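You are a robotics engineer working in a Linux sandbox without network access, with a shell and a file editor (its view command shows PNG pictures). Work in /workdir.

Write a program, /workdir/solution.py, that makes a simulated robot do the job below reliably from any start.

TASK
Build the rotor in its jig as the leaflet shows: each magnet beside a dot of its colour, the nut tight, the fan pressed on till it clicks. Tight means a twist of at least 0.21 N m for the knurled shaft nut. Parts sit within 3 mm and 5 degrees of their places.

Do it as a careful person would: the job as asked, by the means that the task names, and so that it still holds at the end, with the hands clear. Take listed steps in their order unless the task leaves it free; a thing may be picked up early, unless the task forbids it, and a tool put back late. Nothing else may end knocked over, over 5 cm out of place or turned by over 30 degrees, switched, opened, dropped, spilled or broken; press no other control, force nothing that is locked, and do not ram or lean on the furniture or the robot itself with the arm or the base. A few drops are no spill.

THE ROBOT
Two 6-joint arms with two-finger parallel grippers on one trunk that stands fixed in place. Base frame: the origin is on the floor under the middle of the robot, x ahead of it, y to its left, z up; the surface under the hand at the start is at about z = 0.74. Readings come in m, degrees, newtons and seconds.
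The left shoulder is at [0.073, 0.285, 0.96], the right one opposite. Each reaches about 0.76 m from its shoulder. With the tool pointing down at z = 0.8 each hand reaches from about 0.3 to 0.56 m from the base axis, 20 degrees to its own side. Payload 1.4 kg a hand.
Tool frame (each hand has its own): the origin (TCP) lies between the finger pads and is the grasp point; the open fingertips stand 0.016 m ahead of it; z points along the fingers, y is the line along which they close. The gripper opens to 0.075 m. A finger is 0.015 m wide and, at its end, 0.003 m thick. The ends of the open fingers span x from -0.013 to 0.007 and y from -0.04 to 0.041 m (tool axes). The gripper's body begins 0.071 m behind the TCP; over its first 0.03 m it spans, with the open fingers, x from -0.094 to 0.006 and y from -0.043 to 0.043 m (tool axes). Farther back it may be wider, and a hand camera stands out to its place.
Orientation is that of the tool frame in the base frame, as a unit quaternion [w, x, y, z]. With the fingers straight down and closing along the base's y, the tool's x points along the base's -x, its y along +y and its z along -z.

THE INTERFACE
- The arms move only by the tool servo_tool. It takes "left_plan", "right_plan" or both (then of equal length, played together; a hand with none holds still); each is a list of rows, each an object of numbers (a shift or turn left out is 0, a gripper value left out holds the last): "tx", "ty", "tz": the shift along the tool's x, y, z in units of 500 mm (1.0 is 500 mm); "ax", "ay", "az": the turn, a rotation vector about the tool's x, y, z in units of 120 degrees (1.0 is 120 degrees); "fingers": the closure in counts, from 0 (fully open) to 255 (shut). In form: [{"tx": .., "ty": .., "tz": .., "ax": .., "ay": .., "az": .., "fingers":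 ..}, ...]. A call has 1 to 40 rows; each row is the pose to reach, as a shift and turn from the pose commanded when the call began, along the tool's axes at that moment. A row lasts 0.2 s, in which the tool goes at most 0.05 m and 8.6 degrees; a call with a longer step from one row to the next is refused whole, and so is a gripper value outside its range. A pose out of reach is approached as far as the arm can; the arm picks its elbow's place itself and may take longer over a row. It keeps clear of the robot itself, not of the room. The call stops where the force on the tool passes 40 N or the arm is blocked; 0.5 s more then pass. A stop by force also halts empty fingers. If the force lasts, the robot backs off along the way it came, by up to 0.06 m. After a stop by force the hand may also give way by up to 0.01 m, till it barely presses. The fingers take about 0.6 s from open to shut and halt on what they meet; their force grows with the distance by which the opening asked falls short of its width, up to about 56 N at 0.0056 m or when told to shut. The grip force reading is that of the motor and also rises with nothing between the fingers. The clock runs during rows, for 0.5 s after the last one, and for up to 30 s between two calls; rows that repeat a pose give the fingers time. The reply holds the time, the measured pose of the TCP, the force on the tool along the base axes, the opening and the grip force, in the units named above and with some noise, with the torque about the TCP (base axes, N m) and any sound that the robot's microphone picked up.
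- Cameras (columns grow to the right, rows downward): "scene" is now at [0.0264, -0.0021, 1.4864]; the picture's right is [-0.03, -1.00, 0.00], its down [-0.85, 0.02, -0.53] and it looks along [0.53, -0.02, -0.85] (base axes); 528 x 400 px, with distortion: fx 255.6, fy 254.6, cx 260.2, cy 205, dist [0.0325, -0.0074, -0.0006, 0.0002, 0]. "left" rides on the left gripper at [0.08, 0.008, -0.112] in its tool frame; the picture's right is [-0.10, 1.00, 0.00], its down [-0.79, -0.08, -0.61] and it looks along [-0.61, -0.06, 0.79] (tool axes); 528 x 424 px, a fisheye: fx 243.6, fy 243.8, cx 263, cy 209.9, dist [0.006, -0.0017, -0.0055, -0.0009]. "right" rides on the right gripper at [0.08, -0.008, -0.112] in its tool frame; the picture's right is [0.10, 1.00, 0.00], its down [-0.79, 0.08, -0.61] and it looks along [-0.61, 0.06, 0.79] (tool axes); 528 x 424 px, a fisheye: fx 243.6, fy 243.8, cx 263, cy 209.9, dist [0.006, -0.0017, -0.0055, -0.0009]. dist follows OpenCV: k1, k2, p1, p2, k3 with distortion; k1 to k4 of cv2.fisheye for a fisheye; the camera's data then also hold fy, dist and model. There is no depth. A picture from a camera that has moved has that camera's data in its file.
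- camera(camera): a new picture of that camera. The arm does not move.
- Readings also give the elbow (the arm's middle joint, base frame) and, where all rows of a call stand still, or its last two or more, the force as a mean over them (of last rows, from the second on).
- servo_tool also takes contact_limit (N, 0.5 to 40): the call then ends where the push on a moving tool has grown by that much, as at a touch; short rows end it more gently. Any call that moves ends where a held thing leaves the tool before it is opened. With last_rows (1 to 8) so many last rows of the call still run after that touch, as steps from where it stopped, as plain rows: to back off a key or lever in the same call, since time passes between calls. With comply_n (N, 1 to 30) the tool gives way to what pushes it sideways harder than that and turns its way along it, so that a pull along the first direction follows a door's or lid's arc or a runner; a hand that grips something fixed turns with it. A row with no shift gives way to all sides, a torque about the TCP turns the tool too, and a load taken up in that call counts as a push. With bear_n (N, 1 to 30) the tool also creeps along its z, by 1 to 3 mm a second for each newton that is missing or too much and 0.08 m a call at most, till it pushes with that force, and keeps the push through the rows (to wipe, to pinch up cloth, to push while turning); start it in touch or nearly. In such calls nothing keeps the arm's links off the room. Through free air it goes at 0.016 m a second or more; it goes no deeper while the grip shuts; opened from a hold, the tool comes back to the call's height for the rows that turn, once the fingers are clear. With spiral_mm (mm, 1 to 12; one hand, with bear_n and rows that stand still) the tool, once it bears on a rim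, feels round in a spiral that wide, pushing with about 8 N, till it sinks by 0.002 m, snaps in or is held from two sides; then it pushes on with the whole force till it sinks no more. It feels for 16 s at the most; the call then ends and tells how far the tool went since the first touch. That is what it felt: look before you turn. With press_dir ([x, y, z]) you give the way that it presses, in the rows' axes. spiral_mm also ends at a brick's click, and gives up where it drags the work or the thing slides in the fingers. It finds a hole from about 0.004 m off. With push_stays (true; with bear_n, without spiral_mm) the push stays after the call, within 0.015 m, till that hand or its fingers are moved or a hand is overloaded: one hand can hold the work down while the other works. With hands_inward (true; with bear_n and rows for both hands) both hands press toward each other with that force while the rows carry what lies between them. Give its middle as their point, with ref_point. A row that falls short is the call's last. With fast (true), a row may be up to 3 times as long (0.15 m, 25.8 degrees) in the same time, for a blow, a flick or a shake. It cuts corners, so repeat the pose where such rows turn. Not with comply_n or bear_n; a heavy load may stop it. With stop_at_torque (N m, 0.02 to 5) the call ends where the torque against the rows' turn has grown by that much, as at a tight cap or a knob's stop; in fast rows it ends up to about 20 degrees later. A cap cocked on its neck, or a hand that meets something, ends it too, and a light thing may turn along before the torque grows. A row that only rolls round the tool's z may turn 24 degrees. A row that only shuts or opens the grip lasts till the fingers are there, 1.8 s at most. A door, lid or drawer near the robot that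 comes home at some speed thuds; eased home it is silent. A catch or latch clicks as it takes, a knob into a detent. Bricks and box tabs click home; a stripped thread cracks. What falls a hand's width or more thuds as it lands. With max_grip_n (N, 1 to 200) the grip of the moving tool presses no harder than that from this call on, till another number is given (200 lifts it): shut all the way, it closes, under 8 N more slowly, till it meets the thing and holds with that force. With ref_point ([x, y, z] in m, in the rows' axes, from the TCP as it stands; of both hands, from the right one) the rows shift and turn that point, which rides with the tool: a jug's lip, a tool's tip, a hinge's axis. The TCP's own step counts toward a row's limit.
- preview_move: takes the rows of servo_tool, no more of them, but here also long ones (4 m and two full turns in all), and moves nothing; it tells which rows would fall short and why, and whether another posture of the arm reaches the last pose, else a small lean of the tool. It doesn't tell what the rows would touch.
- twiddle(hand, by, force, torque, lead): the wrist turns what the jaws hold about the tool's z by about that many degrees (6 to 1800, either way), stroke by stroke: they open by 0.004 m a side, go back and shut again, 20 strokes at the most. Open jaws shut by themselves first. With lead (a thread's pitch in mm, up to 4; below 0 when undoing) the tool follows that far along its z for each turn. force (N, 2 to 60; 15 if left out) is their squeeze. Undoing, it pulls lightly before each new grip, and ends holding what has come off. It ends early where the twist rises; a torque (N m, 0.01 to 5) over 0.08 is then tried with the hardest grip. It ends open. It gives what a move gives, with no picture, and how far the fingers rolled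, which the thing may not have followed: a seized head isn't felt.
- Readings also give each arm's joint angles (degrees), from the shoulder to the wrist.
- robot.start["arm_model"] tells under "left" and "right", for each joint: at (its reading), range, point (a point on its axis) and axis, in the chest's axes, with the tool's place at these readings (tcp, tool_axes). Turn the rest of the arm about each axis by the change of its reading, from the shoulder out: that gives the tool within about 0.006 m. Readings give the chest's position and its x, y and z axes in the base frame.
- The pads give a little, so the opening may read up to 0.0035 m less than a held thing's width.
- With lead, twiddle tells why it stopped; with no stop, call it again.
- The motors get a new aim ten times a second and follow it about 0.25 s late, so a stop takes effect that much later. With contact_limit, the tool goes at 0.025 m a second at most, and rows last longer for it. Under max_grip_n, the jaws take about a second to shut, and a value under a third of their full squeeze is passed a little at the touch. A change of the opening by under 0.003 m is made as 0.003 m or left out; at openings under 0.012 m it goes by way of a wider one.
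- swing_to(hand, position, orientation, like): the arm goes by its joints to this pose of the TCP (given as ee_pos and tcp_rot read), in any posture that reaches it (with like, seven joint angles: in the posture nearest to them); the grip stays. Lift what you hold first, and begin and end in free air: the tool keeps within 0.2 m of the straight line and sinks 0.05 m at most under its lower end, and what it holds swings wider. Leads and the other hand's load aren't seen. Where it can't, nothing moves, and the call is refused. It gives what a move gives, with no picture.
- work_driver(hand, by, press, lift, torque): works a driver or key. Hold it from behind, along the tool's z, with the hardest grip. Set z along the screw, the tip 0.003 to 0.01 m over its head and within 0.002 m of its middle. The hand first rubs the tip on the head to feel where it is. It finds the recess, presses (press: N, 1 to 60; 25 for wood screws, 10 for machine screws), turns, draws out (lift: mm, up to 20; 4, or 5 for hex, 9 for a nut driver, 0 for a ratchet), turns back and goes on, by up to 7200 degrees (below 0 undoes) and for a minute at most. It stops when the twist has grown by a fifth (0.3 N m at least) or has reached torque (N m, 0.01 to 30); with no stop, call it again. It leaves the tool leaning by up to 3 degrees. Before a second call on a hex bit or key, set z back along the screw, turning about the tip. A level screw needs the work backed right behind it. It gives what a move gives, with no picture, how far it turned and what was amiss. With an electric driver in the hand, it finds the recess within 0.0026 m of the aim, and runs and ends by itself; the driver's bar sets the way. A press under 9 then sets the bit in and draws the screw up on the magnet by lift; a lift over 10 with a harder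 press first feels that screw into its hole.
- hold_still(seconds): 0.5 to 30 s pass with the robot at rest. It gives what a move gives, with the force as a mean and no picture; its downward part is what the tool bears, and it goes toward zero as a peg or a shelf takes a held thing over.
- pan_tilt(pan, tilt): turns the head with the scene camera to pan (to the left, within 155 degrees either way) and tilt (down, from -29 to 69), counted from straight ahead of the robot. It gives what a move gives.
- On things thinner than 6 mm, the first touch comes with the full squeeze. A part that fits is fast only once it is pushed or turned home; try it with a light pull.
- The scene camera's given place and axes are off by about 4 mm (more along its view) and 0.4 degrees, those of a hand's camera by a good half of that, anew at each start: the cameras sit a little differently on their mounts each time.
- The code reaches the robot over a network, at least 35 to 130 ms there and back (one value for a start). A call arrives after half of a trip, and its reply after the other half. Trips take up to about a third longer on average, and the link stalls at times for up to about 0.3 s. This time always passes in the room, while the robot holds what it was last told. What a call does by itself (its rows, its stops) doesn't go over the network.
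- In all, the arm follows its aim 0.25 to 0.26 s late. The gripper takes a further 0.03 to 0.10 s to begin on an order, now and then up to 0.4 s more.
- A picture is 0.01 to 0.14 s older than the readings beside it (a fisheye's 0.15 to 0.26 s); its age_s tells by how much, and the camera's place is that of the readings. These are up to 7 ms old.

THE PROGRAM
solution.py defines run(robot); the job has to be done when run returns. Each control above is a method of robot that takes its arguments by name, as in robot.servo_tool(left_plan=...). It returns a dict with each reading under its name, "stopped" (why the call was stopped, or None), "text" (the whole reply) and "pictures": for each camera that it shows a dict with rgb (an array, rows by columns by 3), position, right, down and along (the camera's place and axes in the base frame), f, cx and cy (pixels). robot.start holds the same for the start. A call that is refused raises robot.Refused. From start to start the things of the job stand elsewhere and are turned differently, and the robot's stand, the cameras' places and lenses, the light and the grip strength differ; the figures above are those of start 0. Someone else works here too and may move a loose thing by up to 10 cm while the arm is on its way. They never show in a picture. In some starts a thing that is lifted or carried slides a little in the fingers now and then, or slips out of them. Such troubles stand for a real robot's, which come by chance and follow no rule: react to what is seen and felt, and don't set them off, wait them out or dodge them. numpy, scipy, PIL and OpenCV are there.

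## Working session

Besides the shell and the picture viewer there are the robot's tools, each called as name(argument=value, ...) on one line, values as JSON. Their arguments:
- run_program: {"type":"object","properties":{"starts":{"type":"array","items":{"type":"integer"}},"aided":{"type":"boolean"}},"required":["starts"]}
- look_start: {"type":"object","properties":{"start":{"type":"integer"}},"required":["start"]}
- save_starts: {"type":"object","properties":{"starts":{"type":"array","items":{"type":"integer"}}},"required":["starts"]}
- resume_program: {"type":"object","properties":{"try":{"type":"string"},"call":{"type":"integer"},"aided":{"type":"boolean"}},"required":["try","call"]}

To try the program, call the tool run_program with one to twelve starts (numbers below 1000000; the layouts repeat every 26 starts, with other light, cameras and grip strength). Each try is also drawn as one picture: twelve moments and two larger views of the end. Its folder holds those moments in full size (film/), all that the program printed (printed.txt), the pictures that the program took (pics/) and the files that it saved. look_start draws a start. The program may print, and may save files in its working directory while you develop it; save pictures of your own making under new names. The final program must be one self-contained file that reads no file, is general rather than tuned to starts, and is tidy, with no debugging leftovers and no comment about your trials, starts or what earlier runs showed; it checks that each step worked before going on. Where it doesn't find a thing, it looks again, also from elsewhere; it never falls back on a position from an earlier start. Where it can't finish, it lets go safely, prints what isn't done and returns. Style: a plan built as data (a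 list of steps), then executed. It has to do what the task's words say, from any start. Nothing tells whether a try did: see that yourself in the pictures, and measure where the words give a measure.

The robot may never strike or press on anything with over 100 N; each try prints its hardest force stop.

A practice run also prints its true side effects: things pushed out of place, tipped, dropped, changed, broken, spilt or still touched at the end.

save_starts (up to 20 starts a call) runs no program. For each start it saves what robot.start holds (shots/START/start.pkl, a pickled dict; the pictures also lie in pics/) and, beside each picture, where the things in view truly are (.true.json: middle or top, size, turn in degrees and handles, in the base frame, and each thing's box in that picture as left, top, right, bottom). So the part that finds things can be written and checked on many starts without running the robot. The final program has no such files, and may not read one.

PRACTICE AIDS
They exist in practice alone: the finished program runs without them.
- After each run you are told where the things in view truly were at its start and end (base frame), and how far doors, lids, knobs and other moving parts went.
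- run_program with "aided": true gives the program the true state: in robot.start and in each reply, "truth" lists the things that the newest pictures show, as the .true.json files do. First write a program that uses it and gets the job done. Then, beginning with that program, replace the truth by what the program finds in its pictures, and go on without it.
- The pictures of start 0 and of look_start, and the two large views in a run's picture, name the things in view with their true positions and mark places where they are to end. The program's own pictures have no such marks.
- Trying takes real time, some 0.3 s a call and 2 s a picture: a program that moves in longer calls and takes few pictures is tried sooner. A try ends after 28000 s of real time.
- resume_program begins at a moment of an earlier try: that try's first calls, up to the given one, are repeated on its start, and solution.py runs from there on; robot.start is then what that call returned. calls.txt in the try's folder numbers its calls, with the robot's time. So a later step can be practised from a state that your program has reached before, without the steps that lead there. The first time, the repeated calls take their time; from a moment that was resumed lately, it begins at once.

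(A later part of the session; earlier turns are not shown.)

```bash
cd /workdir && cat src/g_bench.py src/b_vision.py
```

```text
# ---------------------------------------------------------------- looking at the bench

FOUND, PROPPED = spread(15, 15, 0.1, 0.1, 0.1, 6), spread(10, 10, 4, 6, 6, 6)
RESTING = spread(1.5, 1.5, 0.1, 0.1, 0.1, 2)
IN_STAND = 6 * MM   # the height of the shaft's foot in its stand
WOBBLE = spread(0, 0, 0.03, 0.25, 0.25, 0.3)
SLIP = spread(0.06, 0.01, 0.08, 0.04, 0.3, 0.3)
ABOVE, ASIDE = (15 * DEG, 40 * MM, 160 * MM), (25 * DEG, -55 * MM, 140 * MM)   # the tool's pitch, lead and height
LOOKOUTS = {hand: [pose([x, y * SIDE[hand], z], pointing(heading * DEG * SIDE[hand], pitch * DEG))
                   for x, y, z, heading, pitch in ((0.36, 0.16, 0.97, -15, 10), (0.48, 0.12, 0.93, -30, 25),
                                                   (0.5, 0.33, 0.95, 0, 15))] for hand in HANDS}


class Bench:
    """Keeps track of where everything is."""

    def __init__(self, robot):
        self.rig = Rig(robot)
        self.world, self.arms = self.rig.world, self.rig.arms
        self.part, self.magnets, self.dots, self.rotor, self.picture = {}, [], [], None, None
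        self.tried = []

    def look(self, hand, slips=(1,), **options):
        """Take a picture and learn from it; a held part may have shifted in the fingers since the last."""
        self.picture, arm = self.rig.picture(hand), self.arms[hand]
        if self.rotor:
            self.world.doubt(self.rotor, WOBBLE, self.world.pose(self.part["jig"]) @ pose(UP * 27 * MM))
        for slip in slips:
            if arm.held:
                rolls = arm.held.kind not in MAGNETS
                self.world.doubt(arm.held, slip * SLIP * [1, 1, 1, 1, 1, 1 if rolls else 0.1], level_axes(arm.tool))
            shares = self.world.observe(hand, self.picture, **options)
            if not arm.held or shares.get(arm.held, 0) > GOOD_SHARE:
                break
        return shares

    def sees(self, hand, thing, share=FAIR_SHARE):
        return self.look(hand).get(thing, 0) > share

    def parked(self, hand):
        return np.linalg.norm(gap(self.arms[hand].tool, PARKED[hand])[:3]) < 50 * MM

    def park(self, but=None):
        for hand in HANDS:
            if hand != but and not self.parked(hand):
                self.arms[hand].travel(PARKED[hand])

    def survey(self):
        """Find everything with the head's camera, then learn each arm's errors from its own camera."""
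        for thing in list(self.world.things):
            self.world.remove(thing)
        for arm in self.arms.values():
            arm.line(shifted(arm.tool, UP * max(0.97 - arm.tool[2, 3], 0)), 30 * MM)
        self.park()
        self.rig.call("pan_tilt", pan=0, tilt=55)
        picture = self.rig.picture("scene")
        view = self.world.view("scene", picture)
        self.world.add("leaflet", view.leaflet(), RESTING)
        for kinds in (("holder", "jig", "stand"), ("fan", "core", "shaft", "ring"), ("nut",)):
            view.blank(self.world.standing())
            for kind, fit in view.find({kind: LOOKS[kind][:1] for kind in kinds}).items():
                self.part[kind] = self.world.add(kind, fit.pose if fit.likeness else upright(*BENCH[1], TABLE), FOUND)
                self.part[kind].shapes = LOOKS[kind][0].shapes
        self.world.observe("scene", picture)
        for hand, arm in self.arms.items():
            self.park(but=hand)
            for lookout in LOOKOUTS[hand][:2]:
                arm.travel(lookout)
                self.look(hand, fingers=True)
        shaft, ring = self.part["shaft"], self.part["ring"]
        if not any(self.inspect(thing, share=GOOD_SHARE) for thing in (shaft, ring)):   # from afar they look alike
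            for thing, T in ((shaft, ring.base), (ring, shaft.base)):
                self.world.put(thing, view.match(thing.shapes, T, (15, 15)).pose, FOUND)

    def inspect(self, thing, stance=ABOVE, slant=0.0, share=FAIR_SHARE):
        """Look at a thing from near by; gives the view, if it is there."""
        pitch, lead, height = stance
        centre, options = carry(self.world.pose(thing), thing.shapes[0].middle * self.toppled(thing)), []
        for hand in HANDS:
            out = centre - SHOULDER[hand]
            heading = np.arctan2(out[1], out[0]) + slant
            wish = pose([*centre[:2] + polar(lead, heading), TABLE + height], pointing(heading, pitch))
            goal = lifted(hand, wish, centre[2] + 120 * MM if lead > 0 else 0)
            cost = np.linalg.norm(gap(wish, goal)[:2]) + 0.1 * np.linalg.norm(out) + 0.025 * self.parked(hand)
            options.append((cost, hand, goal))
        _, hand, goal = min(options, key=lambda option: option[0])
        self.park(but=hand)
        if self.arms[hand].width < OPEN - 8 * MM:
            self.arms[hand].grip(OPEN)
        self.arms[hand].travel(goal)
        return self.world.view(hand, self.picture) if self.sees(hand, thing, share) else None

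    def overviews(self):
        """Views of the bench from one place after another."""
        self.park()
        yield self.world.view("scene", self.rig.picture("scene"))
        for hand, arm in self.arms.items():
            for lookout in LOOKOUTS[hand]:
                self.park(but=hand)
                arm.travel(lookout)
                self.look(hand)
                yield self.world.view(hand, self.picture)

    def toppled(self, thing):
        return tilt_of(self.world.pose(thing)) > 25 * DEG

    def spot(self, thing, view):
        """Seek a thing in a view, however it may lie; tells whether it was found."""
        if thing.kind in MAGNETS:
            view.blank(self.world.scene(thing, *(self.part[kind] for kind in ("holder", "stand", "jig"))))
            view.keep(thing.kind)
        else:
            view.blank(self.world.scene(thing))
        looks = [look._replace(yaws=np.add(look.yaws, yaw_of(self.world.pose(thing) @ inverse(look.lie))))
                 for look in LOOKS[thing.kind]]
        fit = view.find({thing.kind: looks})[thing.kind]
        if fit.likeness > 0.4:
            thing.shapes = fit.shapes
            self.prop(thing, fit.pose, view.eye)
        return fit.likeness > 0.4

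    def prop(self, thing, T, eye):
        """Note where a thing seems to lie on the bench; seen against another, it lies on that, nearer to the eye."""
        scene, middle = self.world.standing(thing), carry(T, thing.shapes[0].middle)
        foot, way = np.r_[middle[:2], TABLE + 0.3 * MM], (eye - middle) / (eye - middle)[2]
        shift = way * next((up for up in MM * np.arange(18) if clearance(foot[None] + way * up, scene) > 0), 0)
        alone = clearance(carry(T, cloud(thing.shapes, 3 * MM)), scene) > 3 * MM
        self.world.put(thing, shifted(T, shift), FOUND if alone else PROPPED, about=pose(middle + shift))

    def examine(self, thing):
        """See from near by and from several sides how a thing lies; gives the last view, if it is there."""
        if self.spot(thing, self.inspect(thing, share=-1)):
            if thing.kind in OVERTURNED and not self.toppled(thing):
                self.read_face(thing)
            thing.upset = self.toppled(thing)
            views = filter(None, (self.inspect(thing, slant=slant * DEG, share=0.42) for slant in (-40, 40, 0)))
            return next(views, None) and next(views, None)

    def read_face(self, thing):
        """A part that looks plain round its bore lies upside down."""
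        view, look = self.inspect(thing, ASIDE, share=-1), LOOKS[thing.kind][-1]
        face = view.match(thing.shapes, self.world.pose(thing), (15, 15)).pose[:3, 3] + UP * thing.shapes[0].high
        points = face + MM * np.array([[*polar(radius, angle), 0] for radius in (10, 12.5, 15) for angle in FULL_TURN])
        if np.linalg.norm(view.sample(points).std(0)) < 0.15:
            thing.shapes = look.shapes
            x, y = view.level(face - view.eye, TABLE + look.lie[2, 3])
            self.world.put(thing, upright(x, y, TABLE) @ look.lie, 2 * RESTING)

    def seek(self, thing):
        """Seek a thing all over the bench, and the shaft in its stand too; gives a near view of it."""
        if thing.kind == "shaft":
            thing.shapes, thing.upset = LOOKS["shaft"][0].shapes, False
            self.world.put(thing, self.world.pose(self.part["stand"]) @ pose(UP * IN_STAND), 2 * RESTING)
            if view := self.inspect(thing, share=GOOD_SHARE):
                return view
        for overview in self.overviews():
            view = self.spot(thing, overview) and self.examine(thing)
            if view:
                return view
        raise Trouble(f"the {thing.kind} can't be found")

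    def locate(self, thing):
        """Look at a thing from near by, and seek it if it has gone; gives the view."""
        if thing.kind in MAGNETS or thing.upset:
            view = self.examine(thing)
        else:
            thing.shapes = LOOKS[thing.kind][0].shapes
            self.world.doubt(thing, RESTING)
            view = self.inspect(thing, share=0.85 if thing.kind == "holder" else GOOD_SHARE)
        view = view or self.seek(thing)
        if thing.kind in KEYED and not self.toppled(thing):
            self.read_mark(thing, view)
        return view

    def read_mark(self, thing, view):
        """Find how a shaft or core is turned, from its white mark, and the colours of the core's dots."""
        shapes = core_shapes(["purple"] * 6) if thing.kind == "core" else SHAPES["shaft"]
        yaws = DEG * np.arange(-180, 180, 4)
        for slant in (50 * DEG, -50 * DEG, None):
            at = self.world.pose(thing)[:3, 3]
            misfit = view.choose([[(shapes, upright(*at, yaw))] for yaw in yaws], view.window(shapes, pose(at), 0))
            best = yaws[misfit.argmin()]
            rival = misfit[np.abs(wrap(yaws - best)) > 14 * DEG].min()
            if rival - misfit.min() > 0.1 * (np.median(misfit) - misfit.min()) + 1 or not slant:
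                break
            view = self.inspect(thing, slant=slant) or view
        T = upright(*at, best)
        if thing.kind == "core":
            dots = carry(T, np.array([[*polar(DOT_RADIUS, angle), 32] for angle in SLOTS]) * MM)
            self.dots = ["red" if red - blue > 0.5 else "blue" for red, blue in view.tints(dots)]
            shapes = core_shapes(self.dots)
        thing.shapes = shapes
        self.world.put(thing, T, spread(0.7, 0.7, 0.2, 0.3, 0.3, 3))

    def read_magnets(self):
        """See which pockets of the holder still have a magnet, and of which colour."""
        holder = self.part["holder"]
        while self.magnets:
            self.world.remove(self.magnets.pop())
        view = self.locate(holder)
        seen, holder.shapes = self.world.pose(holder), SHAPES["holder"]
        self.world.put(holder, upright(*seen[:2, 3], TABLE, yaw_of(seen)), spread(0.7, 0.7, 0.1, 0.1, 0.1, 0.7))
        for x, y in POCKETS:
            T = self.world.pose(holder) @ upright(x * MM, y * MM, POCKET_FLOOR, np.pi / 2)
            red, blue = np.median(view.tints(carry(T, np.outer([16, 18, 20], UP) * MM)), axis=0)
            if red > 0.75 or blue > 0.12:
                colour = "red" if red > 0.75 else "blue"
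                self.magnets.append(self.world.add(colour, T, spread(0.7, 0.7, 0.1, 0.7, 0.7, 2)))


# ---------------------------------------------------------------- pictures

def features(rgb):
    """Log brightness and two log colour ratios, whose steps don't depend on gain or cast."""
    mix = np.float32([[0.25, 1, 0.4], [0.35, -1, 0.4], [0.15, 0, -0.8]])
    return np.log(np.asarray(rgb, np.float32) + 14) @ mix


PALETTE = features(list(COLOURS.values()))
HEED = np.array([{"red": (0.15, 1, 0.5), "blue": (0.15, 0.25, 1)}.get(name, (1, 1, 1)) for name in COLOURS])
GAMMA = 1.9


class Picture:
    def __init__(self, data):
        self.rgb = np.asarray(data["rgb"], np.float32)
        self.f, self.scale = data["f"], np.array([data["f"], data.get("fy", data["f"])])
        self.centre, self.dist = np.array([data["cx"], data["cy"]]), np.array(data["dist"], float)
        self.fisheye = data["model"] == "fisheye"
        axes = np.array([data["right"], data["down"], data["along"]], float).T
        self.told = pose(data["position"], Rotation.from_matrix(axes).as_matrix())

    def pixels(self, v):
        """Where directions, given in the camera's axes, fall in the picture."""
        k, x, y, z = self.dist, v[..., 0], v[..., 1], v[..., 2]
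        if self.fisheye:
            r = np.hypot(x, y) + 1e-12
            t = np.arctan2(r, z)
            t2 = np.minimum(t * t, 1.5)
            s = t * (1 + t2 * (k[0] + t2 * (k[1] + t2 * (k[2] + t2 * k[3])))) / r
            x, y = x * s, y * s
        else:
            x, y = x / np.maximum(z, 1e-3), y / np.maximum(z, 1e-3)
            r2 = np.minimum(x * x + y * y, 3.0)
            s = 1 + r2 * (k[0] + r2 * (k[1] + r2 * k[4]))
            x, y = (x * s + 2 * k[2] * x * y + k[3] * (r2 + 2 * x * x),
                    y * s + k[2] * (r2 + 2 * y * y) + 2 * k[3] * x * y)
        return np.stack([x, y], -1) * self.scale + self.centre

    def directions(self, uv):
        n = (np.asarray(uv, float).reshape(-1, 1, 2) - self.centre) / self.scale
        undo = cv2.fisheye.undistortPoints if self.fisheye else cv2.undistortPoints
        n = undo(n, np.eye(3), self.dist)[:, 0]
        return unit(np.c_[n, np.ones(len(n))])

    def holds(self, uv):
        inside = ((uv > 4) & (uv < np.array(self.rgb.shape[1::-1]) - 5)).all(-1)
        return inside & (np.linalg.norm(uv - self.centre, axis=-1) < (1.03 * self.f if self.fisheye else np.inf))

    def sample(self, v, image=None):
        uv = self.pixels(v).astype(np.float32)
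        return cv2.remap(self.rgb if image is None else image, uv[..., 0], uv[..., 1], cv2.INTER_LINEAR,
                         borderMode=cv2.BORDER_REPLICATE)


def cast(scene, eye, rays):
    """Depth, colour and owner of what each ray meets in a scene of (shapes, pose) bodies."""
    depth, colour, owner = np.full(len(rays), np.inf), np.zeros(len(rays), int), np.full(len(rays), -1)
    for k, (shapes, T) in enumerate(scene):
        o, d = (eye - T[:3, 3]) @ T[:3, :3], rays @ T[:3, :3]
        for shape in shapes:
            to = shape.middle - o
            near = np.flatnonzero(to @ to - (d @ to) ** 2 < shape.bound ** 2)
            if len(near):
                t, c = shape.hit(o, d[near], T[2, :3])
                first = t < depth[near]
                depth[near[first]], colour[near[first]], owner[near[first]] = t[first], c[first], k
    return depth, colour, owner


class Outline:
    """Points on the edges that a camera should see, with the colour step expected across each."""

    def __init__(self, scene, picture, camera, bodies, spacing=3.5):
        self.picture, self.camera, eye = picture, camera, camera[:3, 3]
        found = [np.zeros((0, 7))]
        for k in bodies:
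            shapes, T = scene[k]
            local = (eye - T[:3, 3]) @ T[:3, :3]
            step = np.linalg.norm(local - shapes[0].middle) * spacing / picture.f
            e = np.vstack([shape.edges(local, step) for shape in shapes
                           if shape.outline and (not shape.paint or abs(unit(local - shape.middle)[2]) > 0.22)])
            found.append(np.c_[carry(T, e[:, :3]), e[:, 3:] @ T[:3, :3].T, np.full(len(e), k)])
        e = np.vstack(found)
        e = e[picture.holds(picture.pixels((e[:, :3] - eye) @ camera[:3, :3]))]
        distance = np.linalg.norm(e[:, :3] - eye, axis=1)
        ray = (e[:, :3] - eye) / distance[:, None]
        normal = unit(np.cross(ray, e[:, 3:6]))
        beside = [unit(ray + s * normal / picture.f) for s in (-1, 0, 1)]
        depth, colour, owner = (a.reshape(3, -1) for a in cast(scene, eye, np.vstack(beside)))
        step = PALETTE[colour[2]] - PALETTE[colour[0]]
        heed = np.minimum(HEED[colour[0]], HEED[colour[2]])
        shown = (depth[1] > distance - 1.2 * MM) & (depth.min(0) > distance - 12 * MM)
        shaded = (e[:, 2] < TABLE + 1.5 * MM) & (heed[:, 0] == 1)
        keep = shown & ~shaded & (np.linalg.norm(step * heed, axis=1) > 0.2)
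        heed[:, 0] = np.minimum(heed[:, 0], np.clip(2.2 - 3 * np.linalg.norm(step[:, 1:], axis=1), 0.2, 1))
        self.point, self.body, self.step, self.heed = e[keep, :3], e[keep, 6].astype(int), step[keep], heed[keep]
        self.ray, self.normal, self.distance = ray[keep], normal[keep], distance[keep]
        self.outward = (owner[0, keep] == self.body) * 1.0 - (owner[2, keep] == self.body)

    def likeness(self, change):
        """How well rows of colour changes resemble each point's step; where hues differ, shade hardly counts."""
        step, change = self.step * self.heed, change * self.heed[:, None]
        size = np.linalg.norm(step, axis=1)[:, None]
        way = (step / size)[:, None]
        along = (change * way).sum(-1)
        return np.clip((along - 0.7 * np.linalg.norm(change - along[..., None] * way, axis=-1)) / size, 0, None)

    def measure(self, reach):
        """For each point the offset in pixels to the best edge within reach, and that edge's quality."""
        s = np.arange(-reach - 2, reach + 2.01, 0.5)
        rays = self.ray[:, None] + self.normal[:, None] * (s / self.picture.f)[:, None]
        rgb = self.picture.sample(rays @ self.camera[:3, :3])
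        F = features(rgb)
        like = self.likeness(F[:, 4:] - F[:, :-4])
        peak = (like[:, 1:-1] >= like[:, :-2]) & (like[:, 1:-1] > like[:, 2:])
        merit = peak * np.minimum(like[:, 1:-1], 0.6) * np.exp(-0.5 * (s[3:-3] / reach) ** 2)
        row, at = np.arange(len(rgb))[:, None], merit.argmax(1)[:, None] + 3
        light = rgb ** GAMMA
        level = (light * unit(light[row, at + 3] - light[row, at - 3])).sum(-1)
        slope, window = np.gradient(level, axis=1), np.arange(-2, 3)
        at = np.clip(at - 2 + slope[row, at + window].argmax(1)[:, None], 2, len(s) - 3)
        weight = np.maximum(slope[row, at + window] - 0.3 * slope[row, at], 0) + 1e-6
        return (weight * s[at + window]).sum(1) / weight.sum(1), merit.max(1)

    def scores(self, moves, blur):
        """The mean likeness of the outline after each of several rigid moves in the room."""
        image = cv2.GaussianBlur(features(self.picture.rgb), (0, 0), blur)
        across = self.normal * (self.distance * (0.4 + 1.1 * blur) / self.picture.f)[:, None]
        out = []
        for chunk in np.array_split(moves, len(moves) // 500 + 1):
            M = inverse(self.camera) @ chunk
            a, b = (self.picture.sample(np.tensordot(p, M[:, :3, :3], (1, 2)) + M[:, :3, 3], image)
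                    for p in (self.point - across, self.point + across))
            out.append(np.minimum(self.likeness(b - a), 0.4).mean(0))
        return np.concatenate(out) / 0.4

    def lever(self, centre):
        """Pixels by which the points move across their edges per step of a body turning about centre."""
        scale = self.picture.f / self.distance
        return np.c_[self.normal, np.cross(self.point - centre, self.normal)] * scale[:, None]
```

```bash
cd /workdir && cat src/e_arm.py src/f_plan.py
```

```text
# ---------------------------------------------------------------- driving the arms

OPEN = 75 * MM
FRICTION = DEG * np.array([0.04, 0.28, 0.13, 0.5, 0.45, 0.37])
STIFFNESS = np.array([400, 400, 400, 14, 14, 14])
WEIGHT = {"shaft": 1.6, "core": 3.8, "ring": 0.9, "nut": 0.4}
MOST_BIAS = spread(4, 4, 4, 1, 1, 1)
LEAST_BEND = 10 * DEG   # a straighter elbow may flip over and stick


class Trouble(Exception):
    """A step didn't go as it should."""


class Rig:
    """The robot, with its latest readings and what has been learnt from them."""

    def __init__(self, robot):
        self.robot, self.world, self.state, self.snapped = robot, World(), {}, False
        self.take(robot.start)
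        self.arms = {hand: Arm(self, hand) for hand in HANDS}

    def take(self, reply):
        self.state.update(reply)
        self.snapped |= any(line.startswith("heard") and ("snap" in line or "click" in line)
                            for line in reply.get("text", "").splitlines())
        for hand in HANDS:
            self.world.note(hand, self.reading(hand))
            self.world.width[hand] = self.state[hand + "_width"]

    def reading(self, hand):
        w, x, y, z = self.state[hand + "_tcp_rot"]
        return pose(self.state[hand + "_ee_pos"], Rotation.from_quat([x, y, z, w]).as_matrix())

    def call(self, control, **arguments):
        try:
            reply = getattr(self.robot, control)(**arguments)
        except self.robot.Refused as refusal:
            raise Trouble(f"{control} was refused: {refusal}") from None
        self.take(reply)
        return reply

    def picture(self, camera):
        time.sleep(0.5)
        return Picture(self.call("camera", camera=camera)["pictures"][camera])


class Arm:
    """Poses given to an arm are true ones; only its aim is counted as the readings are."""

    def __init__(self, rig, hand):
        self.rig, self.world, self.hand = rig, rig.world, hand
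        self.aim, self.aim_known, self.bias = rig.reading(hand), False, np.zeros(6)
        self.held, self.held_width = None, 0.0

    @property
    def tool(self):
        return self.world.tool(self.hand)

    @property
    def width(self):
        return self.world.width[self.hand]

    def send(self, aims, width=None, **options):
        """Play a list of aims, in steps and calls as long as servo_tool takes them."""
        steps = []
        for last, aim in zip([self.aim] + aims, aims):
            steps += along(last, aim, 45 * MM, 8 * DEG)
        for part in np.array_split(steps, len(steps) // 20 + 1):
            rows = []
            for step in inverse(self.aim) @ part:
                values = np.r_[step[:3, 3] / 0.5, Rotation.from_matrix(step[:3, :3]).as_rotvec() / (120 * DEG)]
                rows.append(dict(zip(("tx", "ty", "tz", "ax", "ay", "az"), values.tolist())))
                if width is not None:
                    rows[-1]["fingers"] = int(np.clip(round(255 * (1 - width / OPEN)), 0, 255))
            reply = self.rig.call("servo_tool", **{self.hand + "_plan": rows}, **options)
            self.aim = part[-1]
            stopped = reply["stopped"] or ("the arm can't go there" if "out of reach" in reply["text"] else None)
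            if stopped:
                for arm in self.rig.arms.values():
                    arm.aim, arm.aim_known = self.rig.reading(arm.hand), False
            if self.held and self.width < 0.6 * self.held_width:
                thing, self.held, thing.upset = self.held, None, True
                self.world.put(thing, upright(*self.world.pose(thing)[:2, 3], TABLE), spread(15, 15, 0.1, 0.1, 0.1, 3))
                raise Trouble(f"the {thing.kind} slipped out of the fingers")
            if stopped:
                raise Trouble(stopped)

    def grip(self, width, force=200):
        self.send([self.aim], width, max_grip_n=force)

    def shut_on(self, grip, what):
        self.grip(0, grip.force)
        if not -3.5 * MM < self.width - grip.width < 0.4 * MM:
            raise Trouble(f"the grip missed the {what}")

    def find_aim(self):
        """After a stop the robot's own aim is not known: set it anew, where the arm stands."""
        if not self.aim_known:
            self.aim, self.aim_known = self.rig.reading(self.hand), True
            self.rig.call("swing_to", hand=self.hand, position=self.aim[:3, 3].tolist(),
                          orientation=self.rig.state[self.hand + "_tcp_rot"],
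                          like=self.rig.state[self.hand + "_joint angles"])

    def aim_for(self, q, way, push):
        """The aim that brings joints, moving that way, to q: they stop short, and give under a load or a push."""
        T, axes, points = forward(self.hand, q)
        weight = (WEIGHT.get(self.held.kind, 0) if self.held else 0) - push
        sag = weight * (np.cross(T[:3, 3] - points, UP) * axes).sum(1) / STIFFNESS
        slack = FRICTION * np.tanh(np.cbrt(4 * way / FRICTION))
        aim = nudged(forward(self.hand, q + sag + slack)[0], self.bias)
        return forward(self.hand, joints_for(self.hand, aim, LEAST_BEND)[0])[0]

    def follow(self, goals, rest=2, push=0.0):
        """Take the tool through the goals, pushing down with a force at each, and rest for some rows."""
        self.find_aim()
        joints = [self.world.joints[self.hand]] * 3
        joints += [joints_for(self.hand, self.world.reading_for(self.hand, goal))[0] for goal in goals]
        aims = [self.aim_for(q, q - before, force)
                for before, q, force in zip(joints, joints[3:], np.broadcast_to(push, len(goals)))]
        self.send(aims + aims[-1:] * rest)

    def line(self, goal, step=12 * MM):
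        self.follow(along(self.tool, goal, step, 5 * DEG))

    def withdraw(self):
        self.line(backed(self.tool, 50 * MM), 8 * MM)

    def travel(self, goal):
        """Go through free air, round whatever stands in the way."""
        points = np.vstack([finger_cloud(self.width), BODY_CLOUD])
        if self.held:
            points = np.vstack([points, carry(self.held.base, cloud(self.held.shapes, 8 * MM))])
        self.bias *= np.exp(-np.linalg.norm(gap(self.tool, goal)[:3]) / 0.3)
        for corner in route(self.hand, self.tool, goal, points, self.world.standing()):
            self.follow(between(self.hand, self.tool, corner, 35 * MM, 7 * DEG), rest=0)

    def settle(self, goal, point, within, tries=8):
        """Bring the tool to goal, so that a point given in its axes is within (across, up, tilt) of its place."""
        for attempt in range(tries):
            miss, twist = carry(goal, point) - carry(self.tool, point), gap(self.tool, goal)[3:]
            off = np.array([np.linalg.norm(miss[:2]), abs(miss[2]), np.linalg.norm(twist)])
            if (off < np.multiply(within, 1 + 0.1 * attempt)).all():
                return
            self.line(goal)
            force = np.linalg.norm(self.rig.state[self.hand + "_force"])
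            if force > 12 and np.linalg.norm(gap(self.tool, goal)[:3]) > 6 * MM:
                raise Trouble("something is in the hand's way")
            self.bias = np.clip(self.bias + 0.3 * gap(self.tool, goal), -MOST_BIAS, MOST_BIAS)

    def bear(self, rotation, pushes, shift=0.0):
        """Press down with the fingertips where they stand, with one force after the other, or drag them along."""
        there = pose(carry(self.tool, TIP) - rotation @ TIP, rotation)
        self.follow([shifted(there, shift * share) for share in np.linspace(0, 1, len(pushes))], push=pushes)


# ---------------------------------------------------------------- choosing grips and ways

PAD, TIP = np.array([0, 0, 9 * MM]), np.array([5.9 * MM, 0, 15.6 * MM])
Grip = namedtuple("Grip", "tips width room force headings frame point roll", defaults=[PAD, 0.0])
ANY_HEADING, ALONG, ACROSS = DEG * np.arange(-180, 180, 5), (0, np.pi), (np.pi / 2, -np.pi / 2)


def grip_on(lie, x, tips, width, room, force, headings):
    """A grip on a part that lies so: where along it, the fingertips' height, its width, extra opening, squeeze in N."""
    return Grip(tips * MM, width * MM, room * MM, force, headings, inverse(lie) @ pose([x * MM, 0, 0]))


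GRIPS = {
    "shaft": [grip_on(STANDING, 0, 80, 12, 24, 45, ANY_HEADING), grip_on(ON_STUB, -21, 40, 13.4, 20, 200, ALONG),
              grip_on(ON_TIP, -24, 4, 13.4, 20, 200, ALONG[:1]), grip_on(ON_TIP, 42, 23, 12, 20, 200, ALONG[1:]),
              grip_on(ON_TIP, 17, 39, 5.2, 22, 200, ACROSS)],
    "core": [grip_on(STANDING, 0, 12, 56, 19, 50, ANY_HEADING), grip_on(OVERTURNED["core"], 0, 8, 56, 19, 200, ALONG),
             grip_on(ON_RIM["core"], -5, 19, 56, 19, 200, ALONG), grip_on(ON_RIM["core"], 0, 20, 32, 20, 200, ACROSS)],
    "ring": [grip_on(STANDING, 0, 5.5, 28, 18, 40, ANY_HEADING), grip_on(OVERTURNED["ring"], 0, 3, 54, 18, 40, ALONG)],
    "nut": [grip_on(STANDING, 0, 4, 28, 16, 40, ANY_HEADING),
            grip_on(ON_RIM["nut"], -4.5, 5, 28, 16, 40, ALONG), grip_on(ON_RIM["nut"], 0, 10, 12, 16, 40, ACROSS)],
    "fan": [grip_on(STANDING, 0, 3, 54, 18, 35, ANY_HEADING), grip_on(OVERTURNED["fan"], 0, 2, 54, 18, 35, ALONG),
            grip_on(ON_RIM["fan"], -3, 18, 54, 18, 35, ALONG), grip_on(ON_RIM["fan"], 0, 30, 15, 16, 35, ACROSS)],
    **dict.fromkeys(MAGNETS, [
        grip_on(STANDING, 0, 20, 16, 12, 50, ALONG), grip_on(STANDING, 0, 20, 5, 14, 50, ACROSS),
        *(grip_on(FLAT, x, 0.8, 16, 12, 50, ALONG) for x in (-9.5, 9.5)), grip_on(FLAT, 0, 0.8, 32, 12, 50, ACROSS),
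        *(grip_on(ON_EDGE, x, 3, 5, 14, 50, ALONG) for x in (-8, 8)), grip_on(ON_EDGE, 0, 5, 32, 12, 50, ACROSS)]),
}
# An end of a move: the poses that a part may have there, how far it goes straight up, the fingers' share of room.
End = namedtuple("End", "poses rise opening")
# A hold has the tool's pose in the part's axes, and tells which pose is picked at each end.
Hold = namedtuple("Hold", "cost hand grip tool picks")
NO_HOLD = Hold(np.inf, None, None, None, None)
RUN_UP = 55 * MM
PITCHES = DEG * np.r_[10:55:2.5, 55:71:5]
PARKED = {hand: pose([0.28, 0.5 * SIDE[hand], 0.98], pointing(45 * DEG * SIDE[hand], 10 * DEG)) for hand in HANDS}


def cloud(shapes, step):
    return np.vstack([shape.edges(np.ones(3), step)[:, :3] for shape in shapes])


FINGER_CLOUD = {side: np.vstack([cloud(FINGERS[side][:3], 4 * MM), cloud(FINGERS[side][3:], 11 * MM)])
                for side in FINGERS}
BODY_CLOUD = cloud(PALM + CAMERA_ARM, 12 * MM)


def finger_cloud(width):
    return np.vstack([points + [0, side * width / 2, 0] for side, points in FINGER_CLOUD.items()])


def distances(points, scene, far=25 * MM):
    """How near a cloud of points comes to each body of a scene."""
    out = np.full(len(scene), far)
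    low, high = points.min(0), points.max(0)
    for k, (shapes, T) in enumerate(scene):
        for shape in shapes:
            middle = carry(T, shape.middle)
            if np.linalg.norm(middle - np.clip(middle, low, high)) < shape.bound + far:
                out[k] = min(out[k], shape.distance((points - T[:3, 3]) @ T[:3, :3]).min())
    return out


def clearance(points, scene, far=25 * MM):
    return distances(points, scene, far).min(initial=far)


def gripping(grip, heading, pitch):
    """The tool's pose in the axes of a part that it grips."""
    R = pointing(heading, pitch, grip.roll)
    return grip.frame @ pose(np.r_[-(R @ grip.point)[:2], grip.tips - (R @ TIP)[2]], R)


def strain(hand, T):
    """The cost of working at the arm's limits."""
    ease = ease_of_reach(hand, T)
    return np.where(ease > 4, 60 / np.clip(ease, 4, 60) - 1, np.inf)


def crowding(T, width, scene):
    """The cost of the hand's nearness to things, at a pose and on its last stretch there; the fingertips may graze."""
    fingers = carry(T, finger_cloud(width)) + UP * 2 * MM
    body = np.vstack([carry(backed(T, far), BODY_CLOUD) for far in np.linspace(0, RUN_UP, 4)])
    room = np.r_[distances(fingers, scene), distances(body, scene, 40 * MM) / 2 - 2 * MM, body[:, 2].min() - TABLE]
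    return np.inf if room.min() < 0.5 * MM or fingers[:, 2].min() < TABLE else 12 * np.exp(-room / (3 * MM)).sum()


def best_hold(ends, grips, scene, hands=HANDS, failed=()):
    """The easiest hold on a part that serves at each of ends, and is unlike the tool poses that have failed."""
    options = []
    for grip in [grip for grip in grips if tilt_of(ends[0].poses[0] @ grip.frame) < 25 * DEG]:
        tools = np.array([gripping(grip, heading, pitch) for heading in grip.headings for pitch in PITCHES])
        for hand in hands:
            strains = []
            for end in ends:
                T = np.array(end.poses)[:, None] @ tools
                lean = ((pitch_of(T) / DEG - 27) / 15) ** 2 / len(ends)
                shunned = sum(8 * np.exp(-np.square((T - other) * [3, 3, 3, 10]).sum((-1, -2))) for other in failed)
                strains.append(np.maximum(strain(hand, T), strain(hand, shifted(T, UP * end.rise))) + lean + shunned)
            least = sum(each.min(0) for each in strains)
            options += [(least[i], hand, grip, tools[i], [each[:, i] - each[:, i].min() for each in strains])
                        for i in np.flatnonzero(least < np.inf)]
    best = NO_HOLD
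    for cost, hand, grip, tool, extras in sorted(options, key=lambda option: option[0]):
        picks = []
        for end, extra in zip(ends, extras):
            more, pick = np.inf, 0
            for k in np.argsort(extra)[:8]:
                if extra[k] < min(more, best.cost - cost):
                    crowd = crowding(end.poses[k] @ tool, grip.width + end.opening * grip.room, scene)
                    more, pick = min((more, pick), (extra[k] + crowd, k))
            cost, picks = cost + more, picks + [pick]
            if cost >= best.cost:
                break
        else:
            best = Hold(cost, hand, grip, tool, picks)
    return best


def best_swing(T, grip):
    """The hand, pitch, and first and last heading of the longest easy clockwise stroke round an upright part."""
    options = []
    for hand in HANDS:
        out = T[:3, 3] - SHOULDER[hand]
        headings = np.arctan2(out[1], out[0]) + DEG * np.linspace(52, -52, 17)
        for pitch in DEG * np.arange(25, 46, 5):
            ease = ease_of_reach(hand, pose(T[:3, 3]) @ [gripping(grip, heading, pitch) for heading in headings])
            worth = np.minimum(ease[ease > 10], 20).sum() - abs(pitch / DEG - 30)
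            options.append((worth, hand, pitch, headings[ease > 10]))
    _, hand, pitch, headings = max(options, key=lambda option: option[0])
    return hand, pitch, headings[0], headings[-1]


def along(start, goal, step, angle):
    """Poses from start, left out, to goal, along a straight line."""
    whole = gap(start, goal)
    count = int(max(np.linalg.norm(whole[:3]) / step, np.linalg.norm(whole[3:]) / angle)) + 1
    return [nudged(start, whole * (i + 1) / count) for i in range(count)]


def between(hand, start, goal, step, angle):
    """Poses from start, left out, to goal, along a straight line of the joints."""
    q0, q1 = joints_for(hand, start)[0], joints_for(hand, goal)[0]
    poses = np.array([forward(hand, q0 + (q1 - q0) * share)[0] for share in np.linspace(0, 1, 7)])
    legs = np.array([gap(a, b) for a, b in zip(poses, poses[1:])])
    count = 6 * max(np.linalg.norm(legs[:, :3], axis=1).max() / step, np.linalg.norm(legs[:, 3:], axis=1).max() / angle)
    return [forward(hand, q0 + (q1 - q0) * share)[0] for share in np.linspace(0, 1, int(count) + 2)[1:]]


def inward(hand, T):
    """The level direction from a pose toward a shoulder."""
    return unit((SHOULDER[hand] - T[:3, 3]) * [1, 1, 0])


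def lifted(hand, T, height):
    """T raised to a height, and shifted toward the shoulder or away from it as far as the arm needs."""
    choices = [shifted(T, UP * max(height - T[2, 3], 0) + inward(hand, T) * far)
               for far in sorted(np.arange(-15, 40) * 10 * MM, key=abs)]
    return max(choices, key=lambda choice: min(ease_of_reach(hand, choice), 12))


def backed(tool, far):
    return shifted(tool, far * unit(UP * 0.4 - tool[:3, 2]))


def level_axes(tool):
    """A level pose at the finger pads, with y along the line on which they close."""
    return upright(*carry(tool, PAD), np.arctan2(-tool[0, 1], tool[1, 1]))


def route(hand, start, goal, points, scene):
    """The corners of a low way for the hand's cloud of points that keeps clear of a scene."""
    def room(T):
        cloud_there = carry(T, points)
        return min(clearance(cloud_there, scene), cloud_there[:, 2].min() - TABLE)

    def tightness(corners):
        worst = 0.0
        for a, b in zip([start] + corners, corners):
            for T in between(hand, a, b, 12 * MM, 5 * DEG):
                needed = min(own + 0.25 * np.linalg.norm(T[:3, 3] - end[:3, 3]) for end, own in ends)
                worst = max(worst, min(needed, 22 * MM) - room(T))
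        return worst

    ends = [(T, min(room(T), 8 * MM) - 2 * MM) for T in (start, goal)]
    ways = [[goal]] + [[lifted(hand, T, height) for T in (start, goal) if T[2, 3] < height] + [goal]
                       for height in np.arange(0.82, 1.05, 0.03)]
    tried = []
    for corners in ways:
        tried.append((tightness(corners), corners))
        if tried[-1][0] <= 0:
            break
    return min(tried, key=lambda way: way[0])[1]
```

```bash
cd /workdir && cat t69.py; echo ------; cat t68.py; echo -----; cat build.sh rep.py; cat devtail.py
```

```text
# collect stands_out cases
from dev import *
import re
cases=[]
for r in sorted(sum((glob.glob('runs/%s*'%a) for a in sys.argv[2:]),[])):
    run=os.path.basename(r)
    try:
        L=load(run);T=open(r+'/trace.txt').read().split('\n')
        marks={e[2]:e[3] for e in L if e[0]=='mark'}
        want={int(re.match(r' #(\d+)',T[i-1]).group(1)):int(T[i].split()[2]) for i in range(len(T)) if T[i].startswith('stands out')}
        calls={e[1]:e for e in L if e[0]=='call'}
        for n,name,kw,pic,b,a in looks(run):
            if n not in want: continue
            slot=want[n];self=unp(marks[n]);view=self.world.view(name,pic)
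            place, colour = self.slot_place(slot), self.dots[slot]
            p=self.at(place,place.rest)[:3,3];th=None
            for k in range(n,n-6,-1):
                tr=[t for t in calls[k][4].get('truth') or [] if 'magnet' in t['name'] and 'holder' not in t['name'] and np.linalg.norm(np.subtract(t['centre'][:2],p[:2]))<.011]
                if tr: th=round((tr[0]['foot_top_z'][1]-.827)*1e3);break
            flush = ([slot_shape(slot, colour).raised(place.rest)], self.world.pose(self.rotor))
            heights=MM * np.array([0, 3, 6, 10, 14, 18, 23, 28]);scene=self.world.scene()
            scenes = [scene]+[scene + [flush, (SHAPES[colour], self.at(place, place.rest + height))] for height in heights]
            win=view.window(SHAPES[colour], self.at(place, place.entry - 2 * MM), 2)
            cases.append((run,n,slot,colour,th,view.colours[win],np.array([view.render(s,win)[0] for s in scenes])))
    except Exception as e: print(run,'skip',repr(e)[:80])
pickle.dump(cases,open(sys.argv[1],'wb'));print(len(cases))
------
# all stands_out calls: margin of the true hypothesis with and without the leaflet
from dev import *
import re
for r in sorted(glob.glob('runs/%s*'%sys.argv[1])):
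    run=os.path.basename(r);L=load(run);T=open(r+'/trace.txt').read().split('\n');out=[]
    marks={e[2]:e[3] for e in L if e[0]=='mark'}
    want={int(re.match(r' #(\d+)',T[i-1]).group(1)):int(T[i].split()[2]) for i in range(len(T)) if T[i].startswith('stands out')}
    calls={e[1]:e for e in L if e[0]=='call'}
    for n,name,kw,pic,b,a in looks(run):
        if n not in want: continue
        slot=want[n];self=unp(marks[n]);view=self.world.view(name,pic)
        place, colour = self.slot_place(slot), self.dots[slot]
        p=self.at(place,place.rest)[:3,3]
        tr=[t for t in calls[n][4]['truth'] if 'magnet' in t['name'] and 'holder' not in t['name'] and np.linalg.norm(np.subtract(t['centre'][:2],p[:2]))<.011]
        th='%d'%round((tr[0]['foot_top_z'][1]-.827)*1e3) if tr else '-'
        flush = ([slot_shape(slot, colour).raised(place.rest)], self.world.pose(self.rotor))
        heights=MM * np.array([0, 3, 6, 10, 14, 18, 23, 28]);s=''
        for scene in (self.world.scene(),self.world.scene(self.world.things[0])):
            scenes = [scene + [flush, (SHAPES[colour], self.at(place, place.rest + height))] for height in heights]
            m=view.choose([scene] + scenes,view.window(SHAPES[colour], self.at(place, place.entry - 2 * MM), 2));o=np.argsort(m)
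            N=['-',0,3,6,10,14,18,23,28];s+=' %s(%.0f%s)'%(N[o[0]],m[o[1]]-m[o[0]],'' if o[1]==2 else '>%s'%N[o[1]])
        out.append('%s%d=%s:%s'%(colour[0],slot,th,s))
    print(run[9:],' | '.join(out[:9]),flush=True)
-----
#!/bin/sh
cd /workdir; cat src/*.py devtail.py "$@" > solution.py; python3 -m py_compile solution.py && wc -l solution.py
def rep(f, *pairs):
    s=open('/workdir/src/'+f).read()
    for a,b in zip(pairs[::2],pairs[1::2]):
        assert s.count(a)==1,(f,s.count(a),a)
        s=s.replace(a,b)
    open('/workdir/src/'+f,'w').write(s)


# ======== development harness (not part of the final program)
import pickle, traceback, os, sys, types, io
np.set_printoptions(linewidth=200, precision=2, suppress=True)
def mmdeg(v): return np.asarray(v) * [1e3, 1e3, 1e3, 1 / DEG, 1 / DEG, 1 / DEG]
LOG = []; OUT = []; RESUME = None; STOP = 99
_print = print
def say(*a):
    s = ' '.join(str(x) for x in a); OUT.append(s)
def print(*a):
    say('!!', *a); _print('#%d' % now(), *a)
class Spy:
    def __init__(self, robot): self._r = robot; self.start = robot.start; self.Refused = robot.Refused; self.n = 0
    def __getattr__(self, name):
        def f(**k):
            r = getattr(self._r, name)(**k); self.n += 1
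            e = {a: b for a, b in r.items() if a != 'pictures'}
            if r.get('pictures'):
                e['pictures'] = {c: {**p, 'rgb': cv2.imencode('.png', p['rgb'], [cv2.IMWRITE_PNG_COMPRESSION, 1])[1]} for c, p in r['pictures'].items()}
            LOG.append(('call', self.n, name, k, e))
            if name != 'camera':
                extra = [l for l in r['text'].split('\n') if not l.startswith(('time:', 'left_', 'right_', 'chest', 'head pan', 'left joints allow', 'right joints allow', 'truth'))]
                h = 'left' if 'left_plan' in k else 'right'
                if r['stopped'] or extra or 'max_grip_n' in k or np.linalg.norm(r[h + '_force']) > 15:
                    say(' #%d' % self.n, name, h[0], k.get('max_grip_n', ''), 'F', r[h + '_force'], 'M', r[h + '_torque'], 'w %.1f' % (r[h + '_width'] * 1e3), 'g', r[h + '_gripper_force'], [x[:200] for x in extra])
            return r
        return f
def dump():
    pickle.dump(LOG, open('log.pkl', 'wb')); open('trace.txt', 'w').write('\n'.join(OUT) + '\n')
JOB = [None]
def now(): return JOB[0].rig.robot.n if JOB[0] else 0
def desc(T):
    return '(%.1f %.1f %.1f) tilt %.1f,%.1f yaw %.1f' % (*(T[:3, 3] - [0, 0, TABLE]) * 1e3, T[0, 2] / DEG, T[1, 2] / DEG, yaw_of(T) / DEG)
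def wrapm(cls, name, post, pre=None):
    f = getattr(cls, name)
    def g(self, *a, **k):
        n = now()
        if pre: pre(self, *a, **k)
        r = f(self, *a, **k)
        if post: post(self, r, n, *a, **k)
        return r
    setattr(cls, name, g)
_obs = World.observe
def observe(self, name, picture, **k):
    before = pickle.dumps(self); t = time.process_time()
    r = _obs(self, name, picture, **k)
    LOG.append(('obs', now(), name, k, before, pickle.dumps(self)))
    old = pickle.loads(before)
    if name != 'scene': old.note(name, picture.told @ inverse(MOUNT[name]))
    say(' #%d look %s' % (now(), name[0]), mmdeg(gap(old.tool(name), self.tool(name)))[:3].round(1) if name != 'scene' else '',
          ' '.join(f'{k.kind[:2]}{int(v*100)}' for k, v in r.items()),
          *['held %s %s' % (t.kind, mmdeg(gap(old.pose(o), old.tool(t.hand) @ t.base)).round(1)) for t, o in zip(self.things, old.things) if t.hand])
    return r
World.observe = observe
NAMES = {'shaft': 'collared', 'core': 'core', 'ring': 'ring', 'nut': 'nut', 'fan': 'fan', 'red': 'red m', 'blue': 'blue m', 'holder': 'magnet holder', 'stand': 'shaft holder'}
def truth(thing):
    job = JOB[0]; p = job.world.pose(thing)[:3, 3]
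    T = [t for t in job.rig.state.get('truth') or [] if NAMES.get(thing.kind, '?') in t['name']]
    if not T: return ''
    t = min(T, key=lambda t: np.linalg.norm(np.array(t['centre']) - p))
    return 'TRUE (%d %d %d) tilt %d yaw %d' % (t['centre'][0] * 1e3, t['centre'][1] * 1e3, round((t['foot_top_z'][0] - TABLE) * 1e3), t['tilt'], t['yaw'] + 90)
def hdesc(h, T=None): return '%s cost %.1f w%d pitch %.0f' % (h.hand, h.cost, h.grip.width * 1e3, np.arccos(-h.tool[2, 2]) / DEG) if h.hand else 'none'
wrapm(Arm, "settle", lambda s, r, n, goal, point, within, *a, **k: say(' #%d settle %d' % (now(), now() - n), ((carry(goal, point) - carry(s.tool, point)) * 1e3).round(1), 'bias', mmdeg(s.bias)[:3].round(1)))
wrapm(Arm, 'send', lambda s, r, n, aims, width=None, **k: LOG.append(('aim', now(), s.hand, aims[-1], s.rig.reading(s.hand), s.held and s.held.kind, len(aims))))
wrapm(Arm, 'bear', lambda s, r, n, rot, pushes, *a: say(' #%d bear' % now(), pushes[-1], 'F', s.rig.state[s.hand + '_force'], 'tip', ((carry(s.tool, TIP) - UP * TABLE) * 1e3).round(1)))
wrapm(Bench, 'locate', lambda s, r, n, t: say('located', t.kind, desc(s.world.pose(t)), truth(t), s.dots if t.kind == 'core' else ''))
wrapm(Bench, 'spot', lambda s, r, n, t, v: say('spot', t.kind, r, desc(s.world.pose(t)), truth(t)))
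wrapm(Bench, 'examine', lambda s, r, n, t: say('examined', t.kind, bool(r), desc(s.world.pose(t)), truth(t)))
wrapm(Bench, 'read_face', lambda s, r, n, t: say('face', t.kind, 'tilt %.0f' % (tilt_of(s.world.pose(t)) / DEG), truth(t)))
wrapm(Bench, 'read_magnets', lambda s, r, n: say('magnets', [m.kind for m in s.magnets]))
wrapm(Handler, 'best_way', lambda s, r, n, t, p: say('way', t.kind, '%.1f' % r[0], hdesc(r[1]), 'direct' if r[2] is p else 'via ' + desc(s.at(r[2], 0))))
wrapm(Handler, 'attach', lambda s, r, n, arm, t: say('attached', t.kind, desc(s.world.pose(t)), truth(t)))
wrapm(Handler, 'feel', lambda s, r, n, arm, p, h, d: say('   feel %.1f' % (h * 1e3), d, '->', (r * 1e3).round(1), 'F', s.rig.state[arm.hand + '_force'], truth(arm.held)))
wrapm(Job, 'rests_at', lambda s, r, n, kind, h, w: say('rests', kind, r, (s.offset(s.part[kind], s.place_of(kind)) * 1e3).round(1), truth(s.part[kind])))
wrapm(Job, 'stands_out', lambda s, r, n, slot: say('stands out', slot, r))
def _tw(s, r, n, goals, **k):
    job = JOB[0]
    if job and job.tightening and s.width < 30 * MM: say('   leg M %.2f w %.1f' % (s.rig.state[s.hand + '_torque'][2], s.width * 1e3), truth(job.part['nut'])[5:], yaw_true('collared'))
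def yaw_true(name): return [t['yaw'] + 90 for t in JOB[0].rig.state.get('truth') or [] if name in t['name']]
wrapm(Arm, 'follow', lambda s, r, n, goals, *a, **k: _tw(s, r, n, goals))
Job.tightening = False; Thing.upset = False
def _old(self,n):
    if n in ('top','side') and 'colour' in self.__dict__: return self.colour[self.planes[:,2].argmax() if n=='top' else self.planes[:,2].argmin()]
    raise AttributeError(n)
Block.__getattr__=_old
def mark(job, tag=''):
    robot = job.rig.robot; job.rig.robot = None; pic = job.picture; job.picture = None; pics = job.rig.state.pop('pictures', None)
    LOG.append(('mark', robot.n, tag, pickle.dumps(job))); job.rig.robot = robot; job.picture = pic
wrapm(Bench, 'look', lambda s, r, n, *a, **k: mark(s, now()))
CLASSES = ('Job', 'Wrench', 'Rig', 'World', 'Arm', 'Thing', 'Drum', 'Block', 'Hold', 'Grip', 'End', 'Place', 'Look', 'Fit')
_m = types.ModuleType('sol'); _m.__dict__.update(globals()); sys.modules['sol'] = _m
for _c in CLASSES: globals()[_c].__module__ = 'sol'
def begin(robot, run=None, tag=None):
    sys.modules['sol'] = _m
    robot = Spy(robot); LOG.append(('start', {k: v for k, v in robot.start.items() if k != 'pictures'}))
    if run:
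        e = [e for e in pickle.load(open(f'/workdir/runs/{run}/log.pkl', 'rb')) if e[0] == 'mark' and e[2] == tag][-1]
        job = pickle.loads(e[3]); job.rig.robot = robot; robot.n = e[1]; job.rig.take(robot.start)
    else: job = Job(robot)
    JOB[0] = job
    return job
def steps(job, first=0, last=99):
    for number, step in list(enumerate(PLAN))[first:last]:
        mark(job, 'step%d' % number); say('==== step', number, step.text, 'call', now(), 't', job.rig.state['time'], 'real', time.strftime('%H:%M:%S'))
        job.tightening = number == 11
        if not job.attempt(step):
            job.attempt(PLAN[-1]); print('NOT DONE', step.text); return
    print('done, twist %.2f' % job.twist, 't', job.rig.state['time'])
def run(robot):
    try:
        job = begin(robot, *(RESUME[:2] if RESUME else ()))
        steps(job, RESUME[2] if RESUME else 0, STOP)
    except Exception: print(traceback.format_exc())
    dump()
```

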